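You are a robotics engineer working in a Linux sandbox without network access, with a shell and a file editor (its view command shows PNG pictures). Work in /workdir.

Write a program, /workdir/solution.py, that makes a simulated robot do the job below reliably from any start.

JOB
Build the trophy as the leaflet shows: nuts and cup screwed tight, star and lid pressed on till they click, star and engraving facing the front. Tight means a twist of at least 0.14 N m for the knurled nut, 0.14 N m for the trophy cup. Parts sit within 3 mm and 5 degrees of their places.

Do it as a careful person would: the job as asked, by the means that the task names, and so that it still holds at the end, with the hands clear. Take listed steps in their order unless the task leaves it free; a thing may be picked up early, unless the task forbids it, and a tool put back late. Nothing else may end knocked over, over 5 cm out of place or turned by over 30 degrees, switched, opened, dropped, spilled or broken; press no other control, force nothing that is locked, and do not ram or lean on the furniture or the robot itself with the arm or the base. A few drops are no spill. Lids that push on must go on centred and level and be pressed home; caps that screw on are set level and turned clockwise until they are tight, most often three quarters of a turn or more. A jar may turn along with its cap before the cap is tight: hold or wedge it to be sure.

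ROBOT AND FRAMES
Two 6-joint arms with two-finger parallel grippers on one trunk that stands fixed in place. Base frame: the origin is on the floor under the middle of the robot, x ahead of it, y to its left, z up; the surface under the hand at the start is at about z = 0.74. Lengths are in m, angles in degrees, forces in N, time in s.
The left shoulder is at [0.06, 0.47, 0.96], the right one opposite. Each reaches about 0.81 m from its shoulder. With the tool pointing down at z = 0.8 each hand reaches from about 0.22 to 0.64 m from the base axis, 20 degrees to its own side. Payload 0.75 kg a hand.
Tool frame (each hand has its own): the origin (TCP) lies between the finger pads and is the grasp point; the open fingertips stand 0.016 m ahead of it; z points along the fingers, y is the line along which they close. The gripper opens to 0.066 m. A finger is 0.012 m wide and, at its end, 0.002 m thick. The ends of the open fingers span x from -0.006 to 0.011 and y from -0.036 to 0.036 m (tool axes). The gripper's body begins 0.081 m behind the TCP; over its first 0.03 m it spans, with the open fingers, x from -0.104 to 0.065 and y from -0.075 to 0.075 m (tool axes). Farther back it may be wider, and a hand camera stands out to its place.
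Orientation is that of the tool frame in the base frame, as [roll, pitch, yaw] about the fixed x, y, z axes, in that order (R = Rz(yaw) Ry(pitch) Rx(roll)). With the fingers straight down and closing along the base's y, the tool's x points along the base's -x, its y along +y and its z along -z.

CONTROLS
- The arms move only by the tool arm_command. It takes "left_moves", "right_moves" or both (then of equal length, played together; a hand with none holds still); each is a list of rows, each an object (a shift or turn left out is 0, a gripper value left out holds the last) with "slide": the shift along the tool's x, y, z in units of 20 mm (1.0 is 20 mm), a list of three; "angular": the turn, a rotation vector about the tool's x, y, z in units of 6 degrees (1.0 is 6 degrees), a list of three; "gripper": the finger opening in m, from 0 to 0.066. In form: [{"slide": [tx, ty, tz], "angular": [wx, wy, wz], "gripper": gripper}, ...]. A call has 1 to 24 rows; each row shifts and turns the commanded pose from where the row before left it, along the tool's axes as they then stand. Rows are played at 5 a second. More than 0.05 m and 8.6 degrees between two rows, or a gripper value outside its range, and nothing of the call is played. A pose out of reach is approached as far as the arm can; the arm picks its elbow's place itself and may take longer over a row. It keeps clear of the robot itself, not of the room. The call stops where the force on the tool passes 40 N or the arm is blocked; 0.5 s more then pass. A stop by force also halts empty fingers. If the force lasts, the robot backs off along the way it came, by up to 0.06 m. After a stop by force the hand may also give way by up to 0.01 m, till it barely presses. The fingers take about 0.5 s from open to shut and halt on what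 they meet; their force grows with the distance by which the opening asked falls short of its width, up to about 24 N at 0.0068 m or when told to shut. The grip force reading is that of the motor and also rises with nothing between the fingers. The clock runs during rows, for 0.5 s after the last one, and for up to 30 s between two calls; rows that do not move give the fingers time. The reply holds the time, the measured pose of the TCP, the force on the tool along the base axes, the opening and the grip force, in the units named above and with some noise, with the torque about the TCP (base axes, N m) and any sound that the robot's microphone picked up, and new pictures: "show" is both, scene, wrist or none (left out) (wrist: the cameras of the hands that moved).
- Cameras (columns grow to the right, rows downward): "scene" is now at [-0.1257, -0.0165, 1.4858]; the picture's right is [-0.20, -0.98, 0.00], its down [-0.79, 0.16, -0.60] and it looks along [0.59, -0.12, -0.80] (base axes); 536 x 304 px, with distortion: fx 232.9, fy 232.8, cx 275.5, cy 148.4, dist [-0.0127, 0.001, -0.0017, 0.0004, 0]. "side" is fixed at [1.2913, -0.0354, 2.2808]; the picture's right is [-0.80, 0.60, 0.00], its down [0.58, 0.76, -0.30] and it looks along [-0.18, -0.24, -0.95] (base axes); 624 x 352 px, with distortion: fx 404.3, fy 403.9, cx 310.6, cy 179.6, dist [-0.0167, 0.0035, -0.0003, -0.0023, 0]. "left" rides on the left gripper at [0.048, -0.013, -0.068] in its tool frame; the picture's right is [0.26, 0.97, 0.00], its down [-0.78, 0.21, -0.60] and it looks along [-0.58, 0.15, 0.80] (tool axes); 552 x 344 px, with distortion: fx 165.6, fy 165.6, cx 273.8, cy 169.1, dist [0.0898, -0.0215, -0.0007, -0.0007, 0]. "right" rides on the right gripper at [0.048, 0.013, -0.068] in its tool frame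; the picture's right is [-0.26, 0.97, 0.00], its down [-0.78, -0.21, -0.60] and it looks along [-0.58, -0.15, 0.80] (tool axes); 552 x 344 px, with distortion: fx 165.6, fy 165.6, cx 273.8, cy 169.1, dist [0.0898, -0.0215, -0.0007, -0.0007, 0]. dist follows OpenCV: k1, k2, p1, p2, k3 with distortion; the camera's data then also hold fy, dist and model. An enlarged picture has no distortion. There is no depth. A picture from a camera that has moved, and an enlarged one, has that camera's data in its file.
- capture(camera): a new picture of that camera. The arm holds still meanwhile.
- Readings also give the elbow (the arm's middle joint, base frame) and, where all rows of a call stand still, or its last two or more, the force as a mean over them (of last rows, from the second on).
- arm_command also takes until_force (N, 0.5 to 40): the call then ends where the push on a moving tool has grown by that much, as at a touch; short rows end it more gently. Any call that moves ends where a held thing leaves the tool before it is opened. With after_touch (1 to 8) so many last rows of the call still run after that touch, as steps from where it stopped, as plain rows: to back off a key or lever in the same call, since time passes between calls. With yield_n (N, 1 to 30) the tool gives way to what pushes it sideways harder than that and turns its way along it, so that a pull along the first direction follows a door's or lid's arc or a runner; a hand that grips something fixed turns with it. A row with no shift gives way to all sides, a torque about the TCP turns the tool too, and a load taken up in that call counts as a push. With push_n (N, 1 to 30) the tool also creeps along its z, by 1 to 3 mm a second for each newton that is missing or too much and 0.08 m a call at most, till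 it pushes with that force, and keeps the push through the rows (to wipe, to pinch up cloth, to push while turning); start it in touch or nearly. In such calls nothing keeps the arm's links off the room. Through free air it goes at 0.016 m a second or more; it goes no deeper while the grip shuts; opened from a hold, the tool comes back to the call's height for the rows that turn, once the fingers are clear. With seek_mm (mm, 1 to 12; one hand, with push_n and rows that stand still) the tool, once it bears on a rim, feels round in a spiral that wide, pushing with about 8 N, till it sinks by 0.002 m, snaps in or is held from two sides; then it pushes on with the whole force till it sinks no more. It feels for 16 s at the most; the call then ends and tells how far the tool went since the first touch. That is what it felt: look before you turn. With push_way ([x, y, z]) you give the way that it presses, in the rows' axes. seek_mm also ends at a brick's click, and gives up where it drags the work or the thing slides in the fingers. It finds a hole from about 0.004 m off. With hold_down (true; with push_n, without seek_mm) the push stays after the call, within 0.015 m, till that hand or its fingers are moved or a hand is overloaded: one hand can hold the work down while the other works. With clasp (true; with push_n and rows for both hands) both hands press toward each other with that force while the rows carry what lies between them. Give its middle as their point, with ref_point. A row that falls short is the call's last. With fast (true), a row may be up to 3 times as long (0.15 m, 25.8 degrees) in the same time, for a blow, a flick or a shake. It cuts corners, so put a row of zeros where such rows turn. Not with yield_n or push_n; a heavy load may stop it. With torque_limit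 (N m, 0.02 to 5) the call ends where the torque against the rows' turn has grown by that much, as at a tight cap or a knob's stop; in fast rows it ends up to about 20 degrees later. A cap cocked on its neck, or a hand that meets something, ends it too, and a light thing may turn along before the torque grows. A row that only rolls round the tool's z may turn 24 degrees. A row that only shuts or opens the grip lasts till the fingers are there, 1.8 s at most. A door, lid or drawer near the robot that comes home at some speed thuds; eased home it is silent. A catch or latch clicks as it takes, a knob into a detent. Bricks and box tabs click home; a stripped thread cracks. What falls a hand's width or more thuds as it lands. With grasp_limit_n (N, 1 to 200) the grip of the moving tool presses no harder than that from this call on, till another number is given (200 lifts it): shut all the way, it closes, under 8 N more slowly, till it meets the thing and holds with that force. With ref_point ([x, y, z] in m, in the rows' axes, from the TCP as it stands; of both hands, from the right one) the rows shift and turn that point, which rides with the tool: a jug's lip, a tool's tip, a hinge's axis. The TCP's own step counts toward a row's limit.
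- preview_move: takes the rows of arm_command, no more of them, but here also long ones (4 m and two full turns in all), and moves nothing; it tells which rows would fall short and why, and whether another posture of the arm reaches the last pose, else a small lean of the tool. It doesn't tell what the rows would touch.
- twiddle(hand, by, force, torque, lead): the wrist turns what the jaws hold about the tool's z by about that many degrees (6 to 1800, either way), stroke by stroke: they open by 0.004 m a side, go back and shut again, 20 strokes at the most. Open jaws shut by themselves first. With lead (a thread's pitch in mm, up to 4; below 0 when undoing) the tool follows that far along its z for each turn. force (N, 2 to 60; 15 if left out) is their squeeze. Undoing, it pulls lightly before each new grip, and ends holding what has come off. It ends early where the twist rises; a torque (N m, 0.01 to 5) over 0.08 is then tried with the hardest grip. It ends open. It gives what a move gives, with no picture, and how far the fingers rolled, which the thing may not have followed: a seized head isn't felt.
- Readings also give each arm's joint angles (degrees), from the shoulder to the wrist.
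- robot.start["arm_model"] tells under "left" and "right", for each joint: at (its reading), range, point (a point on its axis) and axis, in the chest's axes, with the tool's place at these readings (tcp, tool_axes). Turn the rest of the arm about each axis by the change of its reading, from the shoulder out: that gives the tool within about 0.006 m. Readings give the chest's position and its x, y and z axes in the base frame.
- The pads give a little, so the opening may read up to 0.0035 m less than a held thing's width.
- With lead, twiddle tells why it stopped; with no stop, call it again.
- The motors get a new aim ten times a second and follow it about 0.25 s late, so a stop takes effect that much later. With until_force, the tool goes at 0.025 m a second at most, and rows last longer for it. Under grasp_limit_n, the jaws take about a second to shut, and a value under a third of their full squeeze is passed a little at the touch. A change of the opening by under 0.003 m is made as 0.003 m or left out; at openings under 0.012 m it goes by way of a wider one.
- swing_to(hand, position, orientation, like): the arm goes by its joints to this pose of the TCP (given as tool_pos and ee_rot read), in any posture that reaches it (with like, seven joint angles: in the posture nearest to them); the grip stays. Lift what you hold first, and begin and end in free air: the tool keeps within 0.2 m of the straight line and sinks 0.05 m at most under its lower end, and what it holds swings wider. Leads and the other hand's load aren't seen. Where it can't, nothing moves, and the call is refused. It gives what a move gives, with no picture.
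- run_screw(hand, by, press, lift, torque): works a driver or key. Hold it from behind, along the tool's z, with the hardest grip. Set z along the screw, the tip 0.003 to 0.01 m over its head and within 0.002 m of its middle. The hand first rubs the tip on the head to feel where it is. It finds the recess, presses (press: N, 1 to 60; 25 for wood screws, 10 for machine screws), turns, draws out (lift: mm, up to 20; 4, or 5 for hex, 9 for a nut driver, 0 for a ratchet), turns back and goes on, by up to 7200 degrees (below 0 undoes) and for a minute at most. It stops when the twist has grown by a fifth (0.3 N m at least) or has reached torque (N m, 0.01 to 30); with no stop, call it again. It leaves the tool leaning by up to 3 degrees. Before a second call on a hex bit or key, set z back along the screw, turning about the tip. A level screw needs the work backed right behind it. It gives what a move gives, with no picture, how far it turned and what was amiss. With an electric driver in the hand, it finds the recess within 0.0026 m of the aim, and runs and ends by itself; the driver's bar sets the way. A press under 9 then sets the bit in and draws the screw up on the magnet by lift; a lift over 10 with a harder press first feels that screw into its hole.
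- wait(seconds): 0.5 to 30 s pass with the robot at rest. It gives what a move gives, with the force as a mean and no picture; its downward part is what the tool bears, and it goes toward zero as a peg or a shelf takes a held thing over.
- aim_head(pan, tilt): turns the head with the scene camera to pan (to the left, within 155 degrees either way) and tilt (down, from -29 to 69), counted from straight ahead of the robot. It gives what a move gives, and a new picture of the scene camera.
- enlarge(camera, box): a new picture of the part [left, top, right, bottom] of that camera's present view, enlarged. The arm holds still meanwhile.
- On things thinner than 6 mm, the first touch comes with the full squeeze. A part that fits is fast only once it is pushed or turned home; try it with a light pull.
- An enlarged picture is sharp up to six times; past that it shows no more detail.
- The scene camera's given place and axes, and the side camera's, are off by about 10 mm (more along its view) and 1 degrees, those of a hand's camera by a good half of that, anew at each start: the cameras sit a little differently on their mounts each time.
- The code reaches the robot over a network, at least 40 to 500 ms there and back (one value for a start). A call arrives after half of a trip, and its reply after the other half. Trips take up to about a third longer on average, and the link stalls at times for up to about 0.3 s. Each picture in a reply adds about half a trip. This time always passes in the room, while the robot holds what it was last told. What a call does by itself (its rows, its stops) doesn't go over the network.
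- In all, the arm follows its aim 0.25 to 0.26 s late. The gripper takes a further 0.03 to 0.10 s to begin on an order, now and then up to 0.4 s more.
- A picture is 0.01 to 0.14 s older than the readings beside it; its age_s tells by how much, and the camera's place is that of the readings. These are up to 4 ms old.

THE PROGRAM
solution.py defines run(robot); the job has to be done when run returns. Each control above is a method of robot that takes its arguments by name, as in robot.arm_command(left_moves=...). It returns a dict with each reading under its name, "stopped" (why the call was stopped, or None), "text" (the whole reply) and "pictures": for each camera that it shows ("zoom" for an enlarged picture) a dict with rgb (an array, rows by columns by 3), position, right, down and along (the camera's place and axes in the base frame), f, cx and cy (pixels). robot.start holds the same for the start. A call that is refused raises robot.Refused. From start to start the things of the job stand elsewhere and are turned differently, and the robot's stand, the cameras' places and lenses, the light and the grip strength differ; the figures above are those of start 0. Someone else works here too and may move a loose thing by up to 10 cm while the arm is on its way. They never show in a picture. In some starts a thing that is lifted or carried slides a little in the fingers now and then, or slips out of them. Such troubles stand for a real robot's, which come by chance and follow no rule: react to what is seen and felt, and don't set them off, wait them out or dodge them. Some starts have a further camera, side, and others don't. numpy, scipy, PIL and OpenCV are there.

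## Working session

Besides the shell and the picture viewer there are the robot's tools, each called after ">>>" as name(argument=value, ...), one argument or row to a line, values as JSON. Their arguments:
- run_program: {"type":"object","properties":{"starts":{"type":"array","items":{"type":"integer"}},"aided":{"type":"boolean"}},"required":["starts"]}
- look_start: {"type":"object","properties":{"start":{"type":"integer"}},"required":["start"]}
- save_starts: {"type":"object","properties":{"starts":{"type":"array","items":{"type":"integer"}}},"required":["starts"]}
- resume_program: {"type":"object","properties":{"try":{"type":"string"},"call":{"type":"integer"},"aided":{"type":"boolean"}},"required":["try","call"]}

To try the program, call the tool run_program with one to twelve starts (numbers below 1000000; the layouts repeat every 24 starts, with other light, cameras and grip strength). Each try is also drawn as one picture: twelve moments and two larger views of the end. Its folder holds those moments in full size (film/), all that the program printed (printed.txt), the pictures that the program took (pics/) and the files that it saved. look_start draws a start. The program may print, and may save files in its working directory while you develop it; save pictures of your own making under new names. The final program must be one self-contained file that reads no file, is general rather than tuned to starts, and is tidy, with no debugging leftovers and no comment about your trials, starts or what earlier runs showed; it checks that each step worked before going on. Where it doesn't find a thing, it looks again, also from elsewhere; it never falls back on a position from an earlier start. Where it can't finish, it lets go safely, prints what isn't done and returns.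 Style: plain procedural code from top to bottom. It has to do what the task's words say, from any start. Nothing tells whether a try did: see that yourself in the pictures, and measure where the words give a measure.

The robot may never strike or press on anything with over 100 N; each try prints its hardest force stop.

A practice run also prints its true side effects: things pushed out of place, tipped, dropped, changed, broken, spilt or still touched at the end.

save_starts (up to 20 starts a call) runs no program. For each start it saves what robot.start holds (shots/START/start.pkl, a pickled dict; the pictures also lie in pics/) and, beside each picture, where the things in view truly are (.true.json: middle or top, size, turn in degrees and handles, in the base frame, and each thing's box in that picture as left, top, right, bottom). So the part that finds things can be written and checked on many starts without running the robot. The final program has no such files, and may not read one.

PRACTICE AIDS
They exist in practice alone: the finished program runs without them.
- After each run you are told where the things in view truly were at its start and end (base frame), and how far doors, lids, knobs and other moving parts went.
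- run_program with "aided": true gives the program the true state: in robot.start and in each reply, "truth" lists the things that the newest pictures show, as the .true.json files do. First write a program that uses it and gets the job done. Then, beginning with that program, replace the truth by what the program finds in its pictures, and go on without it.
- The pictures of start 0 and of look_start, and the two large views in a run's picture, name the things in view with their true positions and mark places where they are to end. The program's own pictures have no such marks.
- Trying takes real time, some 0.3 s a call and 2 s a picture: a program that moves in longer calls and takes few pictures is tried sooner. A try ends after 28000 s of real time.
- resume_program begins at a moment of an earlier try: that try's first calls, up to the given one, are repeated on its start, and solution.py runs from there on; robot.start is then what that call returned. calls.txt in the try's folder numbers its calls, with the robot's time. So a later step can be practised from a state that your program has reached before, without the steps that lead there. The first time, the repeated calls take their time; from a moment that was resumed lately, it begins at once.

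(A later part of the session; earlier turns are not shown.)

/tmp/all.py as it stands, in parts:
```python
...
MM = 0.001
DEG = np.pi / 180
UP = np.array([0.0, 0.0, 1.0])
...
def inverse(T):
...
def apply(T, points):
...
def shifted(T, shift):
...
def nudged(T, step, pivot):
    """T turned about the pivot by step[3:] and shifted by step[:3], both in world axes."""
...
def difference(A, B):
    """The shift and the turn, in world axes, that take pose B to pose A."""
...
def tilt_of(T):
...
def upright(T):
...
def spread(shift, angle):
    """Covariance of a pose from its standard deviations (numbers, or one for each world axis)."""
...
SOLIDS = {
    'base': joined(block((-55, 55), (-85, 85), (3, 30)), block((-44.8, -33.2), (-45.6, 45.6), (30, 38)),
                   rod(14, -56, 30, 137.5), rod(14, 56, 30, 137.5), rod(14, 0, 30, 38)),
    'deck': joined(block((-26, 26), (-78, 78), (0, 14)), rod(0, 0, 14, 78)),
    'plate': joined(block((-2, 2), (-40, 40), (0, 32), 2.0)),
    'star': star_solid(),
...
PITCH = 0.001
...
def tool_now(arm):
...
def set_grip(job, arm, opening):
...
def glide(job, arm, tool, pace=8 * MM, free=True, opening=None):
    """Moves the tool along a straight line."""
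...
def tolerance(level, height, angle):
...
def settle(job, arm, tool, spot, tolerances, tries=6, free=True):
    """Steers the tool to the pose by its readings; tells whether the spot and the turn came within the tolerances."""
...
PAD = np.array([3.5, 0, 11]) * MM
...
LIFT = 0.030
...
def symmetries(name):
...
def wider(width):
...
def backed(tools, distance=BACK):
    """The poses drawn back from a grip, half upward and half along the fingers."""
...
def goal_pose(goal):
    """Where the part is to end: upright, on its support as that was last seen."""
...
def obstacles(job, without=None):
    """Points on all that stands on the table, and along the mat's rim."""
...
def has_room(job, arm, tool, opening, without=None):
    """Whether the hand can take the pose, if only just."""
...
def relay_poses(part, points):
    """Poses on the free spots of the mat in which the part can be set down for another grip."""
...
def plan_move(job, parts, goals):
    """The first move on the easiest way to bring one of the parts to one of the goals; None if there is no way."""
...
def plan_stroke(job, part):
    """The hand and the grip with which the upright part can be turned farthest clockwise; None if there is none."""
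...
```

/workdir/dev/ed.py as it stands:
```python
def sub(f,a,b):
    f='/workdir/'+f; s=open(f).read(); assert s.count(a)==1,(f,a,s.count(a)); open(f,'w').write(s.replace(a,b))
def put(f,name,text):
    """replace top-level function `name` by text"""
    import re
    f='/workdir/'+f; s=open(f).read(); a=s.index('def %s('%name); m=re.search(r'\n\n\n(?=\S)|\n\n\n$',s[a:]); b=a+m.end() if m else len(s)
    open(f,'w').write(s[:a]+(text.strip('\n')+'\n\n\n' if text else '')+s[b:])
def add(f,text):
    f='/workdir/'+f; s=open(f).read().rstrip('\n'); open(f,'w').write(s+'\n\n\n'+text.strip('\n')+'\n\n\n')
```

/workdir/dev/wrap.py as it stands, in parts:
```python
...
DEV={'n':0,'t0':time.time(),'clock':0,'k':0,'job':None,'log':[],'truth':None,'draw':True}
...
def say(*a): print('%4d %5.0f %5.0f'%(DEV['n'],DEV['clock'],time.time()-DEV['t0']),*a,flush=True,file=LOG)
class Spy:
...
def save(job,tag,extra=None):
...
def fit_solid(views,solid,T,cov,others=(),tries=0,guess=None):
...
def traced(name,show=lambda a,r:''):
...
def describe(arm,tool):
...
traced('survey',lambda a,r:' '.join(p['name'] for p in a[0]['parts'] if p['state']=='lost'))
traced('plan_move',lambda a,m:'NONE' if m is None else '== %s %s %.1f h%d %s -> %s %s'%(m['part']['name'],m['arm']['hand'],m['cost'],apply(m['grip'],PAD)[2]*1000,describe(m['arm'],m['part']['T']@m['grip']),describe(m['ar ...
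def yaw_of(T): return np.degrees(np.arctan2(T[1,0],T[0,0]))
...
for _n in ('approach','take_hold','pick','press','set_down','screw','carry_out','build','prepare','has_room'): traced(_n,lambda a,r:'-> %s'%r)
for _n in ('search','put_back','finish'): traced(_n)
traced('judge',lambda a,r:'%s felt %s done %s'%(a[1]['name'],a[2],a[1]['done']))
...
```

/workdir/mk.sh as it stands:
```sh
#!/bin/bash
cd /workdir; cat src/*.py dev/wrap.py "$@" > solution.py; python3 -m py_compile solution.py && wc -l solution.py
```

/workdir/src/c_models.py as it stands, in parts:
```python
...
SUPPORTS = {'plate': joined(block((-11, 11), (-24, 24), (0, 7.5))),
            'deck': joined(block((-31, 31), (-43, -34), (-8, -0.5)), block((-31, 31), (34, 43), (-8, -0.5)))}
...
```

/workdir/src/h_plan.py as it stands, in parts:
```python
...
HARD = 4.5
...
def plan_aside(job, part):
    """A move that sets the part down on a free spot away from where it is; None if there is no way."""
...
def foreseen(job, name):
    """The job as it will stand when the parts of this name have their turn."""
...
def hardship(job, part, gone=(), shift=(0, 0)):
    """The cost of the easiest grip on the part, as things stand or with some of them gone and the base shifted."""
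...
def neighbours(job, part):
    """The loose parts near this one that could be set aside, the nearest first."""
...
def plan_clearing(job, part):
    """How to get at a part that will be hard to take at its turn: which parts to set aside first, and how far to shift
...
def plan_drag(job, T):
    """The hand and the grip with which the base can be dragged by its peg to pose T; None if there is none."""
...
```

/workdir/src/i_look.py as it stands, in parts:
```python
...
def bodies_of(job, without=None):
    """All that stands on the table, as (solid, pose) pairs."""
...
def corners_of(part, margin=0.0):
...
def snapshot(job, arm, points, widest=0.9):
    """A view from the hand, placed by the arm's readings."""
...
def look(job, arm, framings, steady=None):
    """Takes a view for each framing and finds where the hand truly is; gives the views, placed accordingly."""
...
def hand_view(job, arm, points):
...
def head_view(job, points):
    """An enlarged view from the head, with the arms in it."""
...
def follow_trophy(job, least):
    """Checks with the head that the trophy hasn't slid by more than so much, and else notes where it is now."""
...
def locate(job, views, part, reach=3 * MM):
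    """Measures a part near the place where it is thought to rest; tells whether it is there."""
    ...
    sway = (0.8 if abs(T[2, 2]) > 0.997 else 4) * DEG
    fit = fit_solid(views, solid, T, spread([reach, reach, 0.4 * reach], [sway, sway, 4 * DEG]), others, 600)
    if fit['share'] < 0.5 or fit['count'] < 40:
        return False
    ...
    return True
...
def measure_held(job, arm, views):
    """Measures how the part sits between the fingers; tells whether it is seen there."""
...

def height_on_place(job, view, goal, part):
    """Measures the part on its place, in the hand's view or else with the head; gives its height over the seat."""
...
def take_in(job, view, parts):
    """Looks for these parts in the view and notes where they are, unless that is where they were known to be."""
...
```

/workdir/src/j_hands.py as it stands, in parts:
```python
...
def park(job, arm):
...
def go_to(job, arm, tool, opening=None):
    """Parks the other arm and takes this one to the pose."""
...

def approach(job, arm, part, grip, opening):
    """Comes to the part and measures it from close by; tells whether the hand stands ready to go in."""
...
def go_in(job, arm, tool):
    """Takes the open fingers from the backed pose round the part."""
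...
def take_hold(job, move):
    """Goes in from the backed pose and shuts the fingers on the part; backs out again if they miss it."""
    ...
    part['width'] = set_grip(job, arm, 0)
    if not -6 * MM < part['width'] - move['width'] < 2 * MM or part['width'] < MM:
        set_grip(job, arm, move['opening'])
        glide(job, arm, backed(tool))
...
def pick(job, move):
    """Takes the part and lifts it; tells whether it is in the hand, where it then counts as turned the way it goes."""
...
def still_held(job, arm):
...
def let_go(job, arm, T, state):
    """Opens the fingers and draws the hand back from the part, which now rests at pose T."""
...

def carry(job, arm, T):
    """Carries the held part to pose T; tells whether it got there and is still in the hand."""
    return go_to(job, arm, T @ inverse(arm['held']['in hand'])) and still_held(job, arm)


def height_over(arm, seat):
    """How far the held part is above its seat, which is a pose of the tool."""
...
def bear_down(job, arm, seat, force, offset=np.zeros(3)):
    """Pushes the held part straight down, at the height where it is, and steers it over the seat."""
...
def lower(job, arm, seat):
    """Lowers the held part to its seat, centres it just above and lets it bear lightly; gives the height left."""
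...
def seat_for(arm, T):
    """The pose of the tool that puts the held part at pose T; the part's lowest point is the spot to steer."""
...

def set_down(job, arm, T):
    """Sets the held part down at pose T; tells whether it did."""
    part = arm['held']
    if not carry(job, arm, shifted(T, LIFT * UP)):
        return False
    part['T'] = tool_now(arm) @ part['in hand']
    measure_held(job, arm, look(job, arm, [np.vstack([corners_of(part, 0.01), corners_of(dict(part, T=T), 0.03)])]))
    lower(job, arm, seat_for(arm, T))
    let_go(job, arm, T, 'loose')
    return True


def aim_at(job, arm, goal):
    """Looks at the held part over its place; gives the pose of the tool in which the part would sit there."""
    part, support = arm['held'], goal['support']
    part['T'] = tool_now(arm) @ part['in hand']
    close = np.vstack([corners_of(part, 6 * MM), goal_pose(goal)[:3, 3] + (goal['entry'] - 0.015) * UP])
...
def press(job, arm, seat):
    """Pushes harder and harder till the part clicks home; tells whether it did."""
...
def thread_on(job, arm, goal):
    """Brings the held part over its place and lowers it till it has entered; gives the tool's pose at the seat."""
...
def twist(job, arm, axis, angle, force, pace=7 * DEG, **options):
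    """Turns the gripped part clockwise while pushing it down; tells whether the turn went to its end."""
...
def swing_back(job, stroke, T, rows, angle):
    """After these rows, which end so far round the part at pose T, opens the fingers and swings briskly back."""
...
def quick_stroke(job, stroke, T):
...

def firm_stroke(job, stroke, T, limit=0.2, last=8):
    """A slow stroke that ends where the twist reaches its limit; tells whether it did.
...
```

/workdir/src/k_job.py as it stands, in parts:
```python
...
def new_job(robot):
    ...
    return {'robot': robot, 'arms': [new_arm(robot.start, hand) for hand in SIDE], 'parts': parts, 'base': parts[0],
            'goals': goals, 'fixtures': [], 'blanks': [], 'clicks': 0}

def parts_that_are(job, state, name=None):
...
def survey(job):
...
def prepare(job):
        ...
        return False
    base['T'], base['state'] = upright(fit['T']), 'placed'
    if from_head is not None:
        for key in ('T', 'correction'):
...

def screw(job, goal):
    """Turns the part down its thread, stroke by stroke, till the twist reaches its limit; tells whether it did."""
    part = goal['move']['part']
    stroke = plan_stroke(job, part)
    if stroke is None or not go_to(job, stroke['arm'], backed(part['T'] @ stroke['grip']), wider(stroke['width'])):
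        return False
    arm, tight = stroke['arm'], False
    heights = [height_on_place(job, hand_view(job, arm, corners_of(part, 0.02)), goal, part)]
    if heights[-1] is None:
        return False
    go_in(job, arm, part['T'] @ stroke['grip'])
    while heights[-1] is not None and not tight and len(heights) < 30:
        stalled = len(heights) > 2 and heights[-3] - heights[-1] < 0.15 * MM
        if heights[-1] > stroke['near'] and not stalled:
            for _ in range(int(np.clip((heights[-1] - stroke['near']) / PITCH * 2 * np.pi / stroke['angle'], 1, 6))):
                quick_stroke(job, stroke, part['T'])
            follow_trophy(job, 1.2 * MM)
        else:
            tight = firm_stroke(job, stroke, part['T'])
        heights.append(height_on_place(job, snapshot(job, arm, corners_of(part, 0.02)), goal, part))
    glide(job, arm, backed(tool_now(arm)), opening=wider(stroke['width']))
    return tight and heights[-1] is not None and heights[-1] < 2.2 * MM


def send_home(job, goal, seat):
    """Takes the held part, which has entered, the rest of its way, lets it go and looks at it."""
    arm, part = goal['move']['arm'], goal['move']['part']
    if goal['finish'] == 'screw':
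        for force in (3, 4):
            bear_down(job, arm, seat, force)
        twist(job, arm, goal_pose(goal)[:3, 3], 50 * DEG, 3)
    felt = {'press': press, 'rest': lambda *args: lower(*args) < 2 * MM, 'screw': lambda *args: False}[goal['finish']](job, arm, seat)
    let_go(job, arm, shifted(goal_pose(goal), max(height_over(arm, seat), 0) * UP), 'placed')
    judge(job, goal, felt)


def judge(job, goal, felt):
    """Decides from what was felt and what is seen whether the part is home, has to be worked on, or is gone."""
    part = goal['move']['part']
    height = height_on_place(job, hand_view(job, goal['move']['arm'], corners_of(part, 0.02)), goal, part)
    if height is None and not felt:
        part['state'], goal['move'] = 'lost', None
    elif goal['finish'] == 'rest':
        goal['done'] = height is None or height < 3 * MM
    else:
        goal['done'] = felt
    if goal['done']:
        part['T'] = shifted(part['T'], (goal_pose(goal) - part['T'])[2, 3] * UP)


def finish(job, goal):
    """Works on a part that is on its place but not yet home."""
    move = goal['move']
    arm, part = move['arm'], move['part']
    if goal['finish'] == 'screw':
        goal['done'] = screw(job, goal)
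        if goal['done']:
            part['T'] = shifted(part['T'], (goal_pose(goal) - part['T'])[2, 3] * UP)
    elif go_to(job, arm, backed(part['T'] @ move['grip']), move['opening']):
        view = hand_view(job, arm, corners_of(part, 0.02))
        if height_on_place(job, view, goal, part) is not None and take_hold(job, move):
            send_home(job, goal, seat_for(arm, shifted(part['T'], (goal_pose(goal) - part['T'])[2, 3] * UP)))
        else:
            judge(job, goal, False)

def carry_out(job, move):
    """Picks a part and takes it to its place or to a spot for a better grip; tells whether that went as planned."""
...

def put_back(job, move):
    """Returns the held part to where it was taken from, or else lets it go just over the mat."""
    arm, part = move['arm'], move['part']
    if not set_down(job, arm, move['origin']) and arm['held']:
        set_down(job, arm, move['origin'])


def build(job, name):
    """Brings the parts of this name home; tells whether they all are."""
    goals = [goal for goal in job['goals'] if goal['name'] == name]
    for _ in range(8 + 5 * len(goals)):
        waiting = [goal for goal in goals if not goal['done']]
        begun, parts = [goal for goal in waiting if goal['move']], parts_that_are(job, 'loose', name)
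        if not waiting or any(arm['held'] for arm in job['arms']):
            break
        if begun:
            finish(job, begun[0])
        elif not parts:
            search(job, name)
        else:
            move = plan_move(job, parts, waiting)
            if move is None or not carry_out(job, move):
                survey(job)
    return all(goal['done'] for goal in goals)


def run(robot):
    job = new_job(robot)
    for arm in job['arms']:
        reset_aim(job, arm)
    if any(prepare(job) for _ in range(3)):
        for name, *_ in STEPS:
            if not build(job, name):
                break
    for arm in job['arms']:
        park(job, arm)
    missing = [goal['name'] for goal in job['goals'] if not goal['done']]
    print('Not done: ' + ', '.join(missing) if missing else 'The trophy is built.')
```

```bash
cd /workdir; ./py - <<'EOF'
from ed import *
f='src/j_hands.py'
put(f,'approach','''
def check_place(job, arm, part):
    """Measures the loose part from close by, or else looks round for it; tells whether it was where it should be."""
    if locate(job, look(job, arm, [corners_of(part, 0.045)]), part):
        return True
    part['state'] = 'lost'
    take_in(job, hand_view(job, arm, corners_of(part, 0.1)), [part])
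    if part['state'] == 'lost':
        job['blanks'].append((SOLIDS[part['name']], part['T']))
    return False


def approach(job, arm, part, grip, opening):
    """Comes to the part and measures it; tells whether the hand stands ready to go in."""
    for _ in range(3):
        if not (go_to(job, arm, backed(part['T'] @ grip), opening) and check_place(job, arm, part)
                and has_room(job, arm, part['T'] @ grip, opening, part)):
            return False
        if np.linalg.norm(difference(backed(part['T'] @ grip), tool_now(arm)) * np.r_[1, 1, 1, 0.1, 0.1, 0.1]) < 0.008:
            break
    return True
''')
sub(f,"""    if not -6 * MM < part['width'] - move['width'] < 2 * MM or part['width'] < MM:
""","""    least, most = (8 * MM, 30 * MM) if move['rough'] else (max(move['width'] - 6 * MM, MM), move['width'] + 2 * MM)
    if not least < part['width'] < most:
""")
put(f,'carry','''
def carry(job, arm, T):
    """Carries the held part to pose T; tells whether it got there and is still in the hand."""
    arrived = go_to(job, arm, T @ inverse(arm['held']['in hand']))
    return still_held(job, arm) and arrived
''')
put(f,'set_down','''
def set_down(job, arm, T):
    """Sets the held part down at pose T and looks how it has come to rest; tells whether it was set down."""
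    part = arm['held']
    if not has_room(job, arm, T @ inverse(part['in hand']), arm['width']) or not carry(job, arm, shifted(T, LIFT * UP)):
        return False
    part['T'] = tool_now(arm) @ part['in hand']
    measure_held(job, arm, look(job, arm, [np.vstack([corners_of(part, 0.01), corners_of(dict(part, T=T), 0.03)])]))
    held = tool_now(arm) @ part['in hand']
    if np.linalg.norm(difference(held, T)[3:]) < 30 * DEG and abs(T[2, 2]) < 0.7:
        T = nudged(T, difference(held, T) * [0, 0, 0, 0, 0, 1], apply(T, SOLIDS[part['name']]['middle']))
    lower(job, arm, seat_for(arm, T))
    let_go(job, arm, T, 'loose')
    check_place(job, arm, part)
    return True
''')
put(f,'firm_stroke','''
def firm_stroke(job, stroke, T):
    """A slow stroke that ends where the twist reaches its limit; tells whether it did.

    The stop lets the hand spring back, so a last short twist follows it."""
    arm, tool, axis = stroke['arm'], T @ stroke['grip'], T[:3, 3]
    settle(job, arm, tool, PAD, tolerance(1.1, 1.5, 2), 2)
    set_grip(job, arm, stroke['firm'])
    twist(job, arm, axis, stroke['angle'], 2, torque_limit=stroke['limit'])
    resisted = 'torque' in arm['stop']
    if resisted:
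        twist(job, arm, axis, stroke['after'], 2, 3 * DEG)
    swing_back(job, stroke, T, [], max(difference(tool, tool_now(arm))[5], 0))
    return resisted
''')
f='src/i_look.py'
sub(f,"""    fit = fit_solid(views, solid, T, spread([reach, reach, 0.4 * reach], [sway, sway, 4 * DEG]), others, 600)
""","""    swivel = (10 if part['name'] == 'star' else 4) * DEG
    fit = fit_solid(views, solid, T, spread([reach, reach, 0.4 * reach], [sway, sway, swivel]), others, 900)
""")
put(f,'height_on_place','''
def seated(goal, part):
    """The part's pose, lowered to its seat."""
    return shifted(part['T'], (goal_pose(goal) - part['T'])[2, 3] * UP)


def height_on_place(job, view, goal, part):
    """Measures the part on its place, in the hand's view or else with the head; gives its height over the seat."""
    solid, others = SOLIDS[part['name']], bodies_of(job, part)
    guesses = [part['T']] + [seated(goal, part)] * int((part['T'] - goal_pose(goal))[2, 3] > 3 * MM)
    for from_hand in (True, False):
        views = [view if from_hand else head_view(job, corners_of(part, 0.02))]
        fit = max((fit_solid(views, solid, T, spread([1.5 * MM, 1.5 * MM, 2.5 * MM], 0.7 * DEG), others, 500)
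                   for T in guesses), key=lambda fit: fit['share'])
        if fit['share'] > 0.55 and fit['count'] > 40:
            part['T'] = upright(fit['T'])
            return (part['T'] - goal_pose(goal))[2, 3]
    return None
''')
f='src/k_job.py'
sub(f,"'blanks': [], 'clicks': 0}","'blanks': [], 'failures': [], 'clicks': 0}")
sub(f,"    base['T'], base['state'] = upright(fit['T']), 'placed'\n","    job['home'], base['T'], base['state'] = upright(fit['T']), upright(fit['T']), 'placed'\n")
put(f,'screw','''
def screw(job, goal):
    """Turns the part down its thread till two strokes running meet the limit of the twist; tells whether they did."""
    part = goal['move']['part']
    stroke = plan_stroke(job, part)
    if stroke is None or not go_to(job, stroke['arm'], backed(part['T'] @ stroke['grip']), wider(stroke['width'])):
        return False
    arm, resisted = stroke['arm'], 0
    heights = [height_on_place(job, hand_view(job, arm, corners_of(part, 0.02)), goal, part)]
    if heights[-1] is None:
        return False
    go_in(job, arm, part['T'] @ stroke['grip'])
    while heights[-1] is not None and resisted < 2 and len(heights) < 30:
        stalled = len(heights) > 2 and heights[-3] - heights[-1] < 0.15 * MM
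        if heights[-1] > stroke['near'] and not stalled and not resisted:
            for _ in range(int(np.clip((heights[-1] - stroke['near']) / PITCH * 2 * np.pi / stroke['angle'], 1, 6))):
                quick_stroke(job, stroke, part['T'])
            follow_trophy(job, 1.2 * MM)
        else:
            resisted = resisted + 1 if firm_stroke(job, stroke, part['T']) else 0
        heights.append(height_on_place(job, snapshot(job, arm, corners_of(part, 0.02)), goal, part))
    glide(job, arm, backed(tool_now(arm)), opening=wider(stroke['width']))
    return resisted == 2 and heights[-1] is not None and heights[-1] < 2.2 * MM
''')
put(f,'send_home','''
def send_home(job, goal, seat):
    """Takes the held part, which has entered, the rest of its way or into its thread, lets it go and looks at it."""
    arm, felt = goal['move']['arm'], False
    if goal['finish'] == 'screw':
        for force in (3, 4):
            bear_down(job, arm, seat, force)
        twist(job, arm, goal_pose(goal)[:3, 3], 50 * DEG, 3)
    elif goal['finish'] == 'press':
        felt = press(job, arm, seat)
    else:
        felt = lower(job, arm, seat) < 2 * MM
    let_go(job, arm, shifted(goal_pose(goal), max(height_over(arm, seat), 0) * UP), 'placed')
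    judge(job, goal, felt)
''')
put(f,'judge','''
def judge(job, goal, felt):
    """Decides from what was felt and what is seen whether the part is home, has to be worked on, or is gone."""
    part = goal['move']['part']
    height = height_on_place(job, hand_view(job, goal['move']['arm'], corners_of(part, 0.02)), goal, part)
    if height is None and not felt:
        part['state'], goal['move'] = 'lost', None
    elif goal['finish'] == 'rest':
        goal['done'] = height is None or height < 3 * MM
    elif goal['finish'] == 'press':
        goal['done'] = felt or height < 0.6 * MM
    if goal['done']:
        part['T'] = seated(goal, part)
''')
put(f,'finish','''
def finish(job, goal):
    """Works on a part that is on its place but not yet home."""
    move = goal['move']
    arm, part = move['arm'], move['part']
    follow_trophy(job, 1.2 * MM)
    if goal['finish'] == 'screw' and screw(job, goal):
        goal['done'], part['T'] = True, seated(goal, part)
    elif go_to(job, arm, backed(part['T'] @ move['grip']), move['opening']):
        judge(job, goal, False)
        if goal['move'] and not goal['done'] and goal['finish'] != 'screw' and take_hold(job, move):
            send_home(job, goal, seat_for(arm, seated(goal, part)))
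''')
put(f,'carry_out','''
def put_back(job, move):
    """Sets the held part down where it was taken from, or else on a free spot."""
    arm, part, origin = move['arm'], move['part'], move['origin']
    spots = sorted(relay_poses(job, dict(part, T=origin), obstacles(job)), key=lambda spot: spot[1])
    for T in [origin] + [T @ alike for T, _ in spots for alike in symmetries(part['name'])[::3]]:
        if not arm['held'] or set_down(job, arm, T):
            break


def install(job, move):
    """Takes the held part to its place; tells whether it is there."""
    arm, part, goal = move['arm'], move['part'], move['goal']
    follow_trophy(job, 1.2 * MM)
    seat = thread_on(job, arm, goal)
    if seat is not None:
        goal['move'] = move
        send_home(job, goal, seat)
    elif not arm['held'] and np.linalg.norm((part['T'] - goal_pose(goal))[:2, 3]) < 0.02:
        goal['move'], part['T'], part['state'] = move, goal_pose(goal), 'placed'
        set_grip(job, arm, move['opening'])
        judge(job, goal, False)
    return goal['move'] is not None


def carry_out(job, move):
    """Picks a part and takes it to its place or to a free spot; tells whether it did, and else surveys the table."""
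    arm, tool = move['arm'], move['part']['T'] @ move['grip']
    if pick(job, move) and (install(job, move) if move['goal'] else set_down(job, arm, move['rest'])):
        return True
    if arm['held']:
        put_back(job, move)
    job['failures'].append(tool)
    survey(job)
    return False


def set_aside(job, part):
    for _ in range(3):
        move = plan_aside(job, part) if part['state'] == 'loose' else None
        if move is None or carry_out(job, move):
            break


def drag_base(job, T):
    """Drags the bare base over the mat by its peg till it stands at pose T."""
    base = job['base']
    for _ in range(4):
        move = plan_drag(job, T) if np.linalg.norm((T - base['T'])[:2, 3]) > 1.5 * MM else None
        if move is None or not go_to(job, move['arm'], backed(base['T'] @ move['grip']), move['opening']):
            break
        arm, way = move['arm'], (T - base['T'])[:3, 3] * [1, 1, 0]
        look(job, arm, [corners_of(base, 0.03)])
        if take_hold(job, move):
            start = tool_now(arm)
            glide(job, arm, shifted(start, way), 4 * MM, False)
            settle(job, arm, shifted(start, way), PAD, tolerance(0.8, 1.5, 2), 4, False)
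            let_go(job, arm, shifted(base['T'], (tool_now(arm) - start)[:3, 3] * [1, 1, 0]), 'placed')
        park(job, arm)
        follow_trophy(job, 0)


def clear_way(job, part):
    """Makes sure that the part can be taken at its turn; tells whether anything had to be moved for that."""
    plan = plan_clearing(job, part) if part['state'] == 'loose' else None
    if plan is None:
        return False
    others, shift = plan
    for other in others:
        set_aside(job, other)
    if np.any(shift):
        drag_base(job, shifted(job['home'], np.r_[shift, 0]))
        set_aside(job, part)
        drag_base(job, job['home'])
    elif hardship(foreseen(job, part['name']), part) > HARD:
        set_aside(job, part)
    return True
''')
s=open('/workdir/'+f).read(); a=s.rindex('def put_back('); b=s.index('def build(')
open('/workdir/'+f,'w').write(s[:a]+s[b:])
put(f,'build','''
def build(job, name):
    """Brings the parts of this name home; tells whether they all are."""
    goals, dead_ends = [goal for goal in job['goals'] if goal['name'] == name], 0
    for _ in range(10 + 5 * len(goals)):
        waiting = [goal for goal in goals if not goal['done']]
        begun, parts = [goal for goal in waiting if goal['move']], parts_that_are(job, 'loose', name)
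        if not waiting or dead_ends > 4 or any(arm['held'] for arm in job['arms']):
            break
        move = plan_move(job, parts, waiting) if parts and not begun else None
        if move:
            carry_out(job, move)
        elif begun:
            finish(job, begun[0])
        elif not parts:
            search(job, name)
        else:
            dead_ends += 1
            get_unstuck(job, parts[0], dead_ends)
    return all(goal['done'] for goal in goals)
''')
sub(f,"def build(job, name):",'''def get_unstuck(job, part, attempt):
    """With no way to bring the part home: looks at it again, and then makes room round it or round the trophy."""
    if attempt == 1:
        part['state'] = 'lost'
        search(job, part['name'])
    elif not clear_way(job, part):
        near = neighbours(job, job['base'] if np.isfinite(hardship(job, part)) else part)
        for other in [other for other in near if other is not part][:2]:
            set_aside(job, other)


def build(job, name):''')
sub(f,"""    if any(prepare(job) for _ in range(3)):
""","""    if any(prepare(job) for _ in range(3)):
        for part in job['parts']:
            clear_way(job, part)
""")
f='dev/wrap.py'
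sub(f,"for _n in ('search','put_back','finish'): traced(_n)","""for _n in ('search','put_back','finish','set_aside','drag_base','get_unstuck'): traced(_n)
traced('plan_aside',lambda a,m:'NONE' if m is None else '== ASIDE %s %s %.1f %s -> %s %s'%(m['part']['name'],m['arm']['hand'],m['cost'],describe(m['arm'],m['part']['T']@m['grip']),describe(m['arm'],m['rest']@m['turn']@m['grip']),(m['rest'][:2,3]*1000).round()))
traced('plan_clearing',lambda a,r:'%s %s'%(a[1]['name'],r and ([p['name'] for p in r[0]],r[1]*1000)))""")
sub(f,"'' if m['goal'] else 'RELAY'))","'' if m['goal'] else 'RELAY %s t%d rough%d'%((m['rest'][:2,3]*1000).round(),tilt_of(m['rest'])/DEG,m['rough'])))")
EOF
cat > dev/full.py <<'EOF'
_run=run
_build=build
def build(job,name):
    say('==== STEP',name); save(job,'before_'+name); r=_build(job,name); print(name,r,'%.0f'%DEV['clock'],end='; '); return r
_carry_out=carry_out
def carry_out(job,move):
    r=_carry_out(job,move)
    if not r: print('[fail %s @%d]'%(move['part']['name'],DEV['n']),end=' ')
    return r
if NOSCREW:
    def screw(job,goal):
        part=goal['move']['part']; s=plan_stroke(job,part); goal['offset']=shifted(goal['offset'],6.3*MM*UP); return True
@guarded
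def run(robot): _run(Spy(robot))
EOF
echo "NOSCREW=True" > dev/ns.py; echo "NOSCREW=False" > dev/ws.py; ./mk.sh dev/ns.py dev/full.py; python3 -m pyflakes --version 2>/dev/null; cat src/*.py > /tmp/all.py; python3 -m pyflakes /tmp/all.py 2>/dev/null | head
```

```text
2344 solution.py
```

```bash
cd /workdir; ./py - <<'EOF'
from ed import *
sub('src/j_hands.py',"""    held = tool_now(arm) @ part['in hand']
    if np.linalg.norm(difference(held, T)[3:]) < 30 * DEG and abs(T[2, 2]) < 0.7:
        T = nudged(T, difference(held, T) * [0, 0, 0, 0, 0, 1], apply(T, SOLIDS[part['name']]['middle']))
""","""    swivel = difference(tool_now(arm) @ part['in hand'], T) * [0, 0, 0, 0, 0, part['name'] not in SUPPORTS]
    T = nudged(T, swivel, apply(T, SOLIDS[part['name']]['middle']))
""")
EOF
./mk.sh dev/ns.py dev/full.py
```

```text
2343 solution.py
```

>>> run_program(
  starts=[19,1],
  aided=true,
)

```text
start 19: the program ran to its end; ended at 1353 s after 680 calls; force stops 2, the hardest at 40 N; side effects: none; picture: runs/031_start19/film.png
truly, at the start (base frame, m): wide column foot middle [0.384, 0.151, 0.756], turned 103.0 degrees; tall column middle [0.404, 0.24, 0.787], turned -78.0 degrees; wide column foot middle [0.492, -0.422, 0.758], turned 24.0 degrees; tall column middle [0.399, -0.083, 0.787], turned 53.0 degrees; upper deck middle [0.64, 0.275, 0.799], turned -90.0 degrees; small riser middle [0.627, -0.398, 0.759], turned 116.0 degrees; short column middle [0.495, -0.268, 0.768], turned -74.0 degrees; flat collar middle [0.305, -0.306, 0.744], turned 90.0 degrees; engraved plate middle [0.545, 0.285, 0.768], turned -90.0 degrees; knurled nut middle [0.45, 0.235, 0.758], turned -90.0 degrees; knurled nut middle [0.45, -0.265,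 0.758], turned -90.0 degrees; star ornament middle [0.604, 0.03, 0.761], turned -161.0 degrees; trophy cup middle [0.65, -0.204, 0.776], turned 178.0 degrees; trophy lid middle [0.643, -0.296, 0.771], turned 32.0 degrees; trophy base middle [0.51, -0.015, 0.821], turned -90.0 degrees
truly, at the end (base frame, m): wide column foot middle [0.52, 0.046, 0.788], turned -161.0 degrees; tall column middle [0.521, 0.046, 0.829], turned -174.0 degrees; wide column foot middle [0.515, -0.066, 0.788], turned 143.0 degrees; tall column middle [0.515, -0.066, 0.829], turned 0.0 degrees; upper deck middle [0.518, -0.01, 0.903], turned -94.0 degrees; small riser middle [0.519, -0.01, 0.885], turned 138.0 degrees; short column middle [0.518, -0.011, 0.908], turned -93.0 degrees; flat collar middle [0.518, -0.011, 0.928], turned 0.0 degrees; engraved plate middle [0.463, -0.008, 0.798], turned -93.0 degrees; knurled nut middle [0.52, 0.046, 0.891], turned -64.0 degrees; knurled nut middle [0.515, -0.066, 0.891], turned -21.0 degrees; star ornament middle [0.517, -0.01, 0.813], turned 84.0 degrees; trophy cup middle [0.518, -0.01, 0.971], turned -174.0 degrees; trophy lid middle [0.518, -0.01, 1.018], turned 79.0 degrees
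[fail star @150] star True 662; [fail foot @310] foot True 795; tall column True 922; plate True 956; deck True 992; nut True 1105; riser True 1148; short column True 1184; collar True 1225; cup True 1306; lid True 1348; The trophy is built.

start 1: the program ran to its end; ended at 1630 s after 1279 calls; force stops 0; side effects: none; picture: runs/031_start1/film.png
truly, at the start (base frame, m): wide column foot middle [0.402, -0.003, 0.758], turned -108.0 degrees; tall column middle [0.373, 0.226, 0.775], turned -122.0 degrees; wide column foot middle [0.345, -0.092, 0.746], turned 49.0 degrees; tall column middle [0.356, -0.228, 0.775], turned 23.0 degrees; upper deck middle [0.64, 0.175, 0.799], turned -90.0 degrees; small riser middle [0.407, -0.461, 0.759], turned 154.0 degrees; short column middle [0.648, -0.117, 0.768], turned -69.0 degrees; flat collar middle [0.643, -0.529, 0.756], turned -30.0 degrees; engraved plate middle [0.545, 0.185, 0.768], turned -90.0 degrees; knurled nut middle [0.443, 0.104, 0.758], turned 93.0 degrees; knurled nut middle [0.45, -0.365, 0.758], turned -90.0 degrees; star ornament middle [0.519, 0.034, 0.761], turned -18.0 degrees; trophy cup middle [0.646, -0.347, 0.776], turned -109.0 degrees; trophy lid middle [0.645, -0.425, 0.771], turned -90.0 degrees; trophy base middle [0.51, -0.115, 0.821], turned -90.0 degrees; red job board middle [0.655, -0.115, 0.75], turned -90.0 degrees
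truly, at the end (base frame, m): wide column foot middle [0.523, -0.06, 0.788], turned -36.0 degrees; tall column middle [0.524, -0.06, 0.829], turned 168.0 degrees; wide column foot middle [0.522, -0.172, 0.788], turned 17.0 degrees; tall column middle [0.524, -0.17, 0.829], turned 23.0 degrees; upper deck middle [0.524, -0.115, 0.903], turned -90.0 degrees; small riser middle [0.523, -0.115, 0.885], turned 122.0 degrees; short column middle [0.675, -0.066, 0.768], turned -58.0 degrees; flat collar middle [0.643, -0.529, 0.756], turned -30.0 degrees; engraved plate middle [0.469, -0.115, 0.798], turned -90.0 degrees; knurled nut middle [0.524, -0.059, 0.891], turned 5.0 degrees; knurled nut middle [0.523, -0.171, 0.891], turned 35.0 degrees; star ornament middle [0.523, -0.115, 0.814], turned 95.0 degrees; trophy cup middle [0.643, -0.346, 0.776], turned -137.0 degrees; trophy lid middle [0.645, -0.425, 0.771], turned -90.0 degrees
[fail short column @53] star True 216; foot True 321; tall column True 721; plate True 787; deck True 831; [fail nut @975] nut True 1412; riser True 1621; short column False 1629; Not done: short column, collar, cup, lid
```

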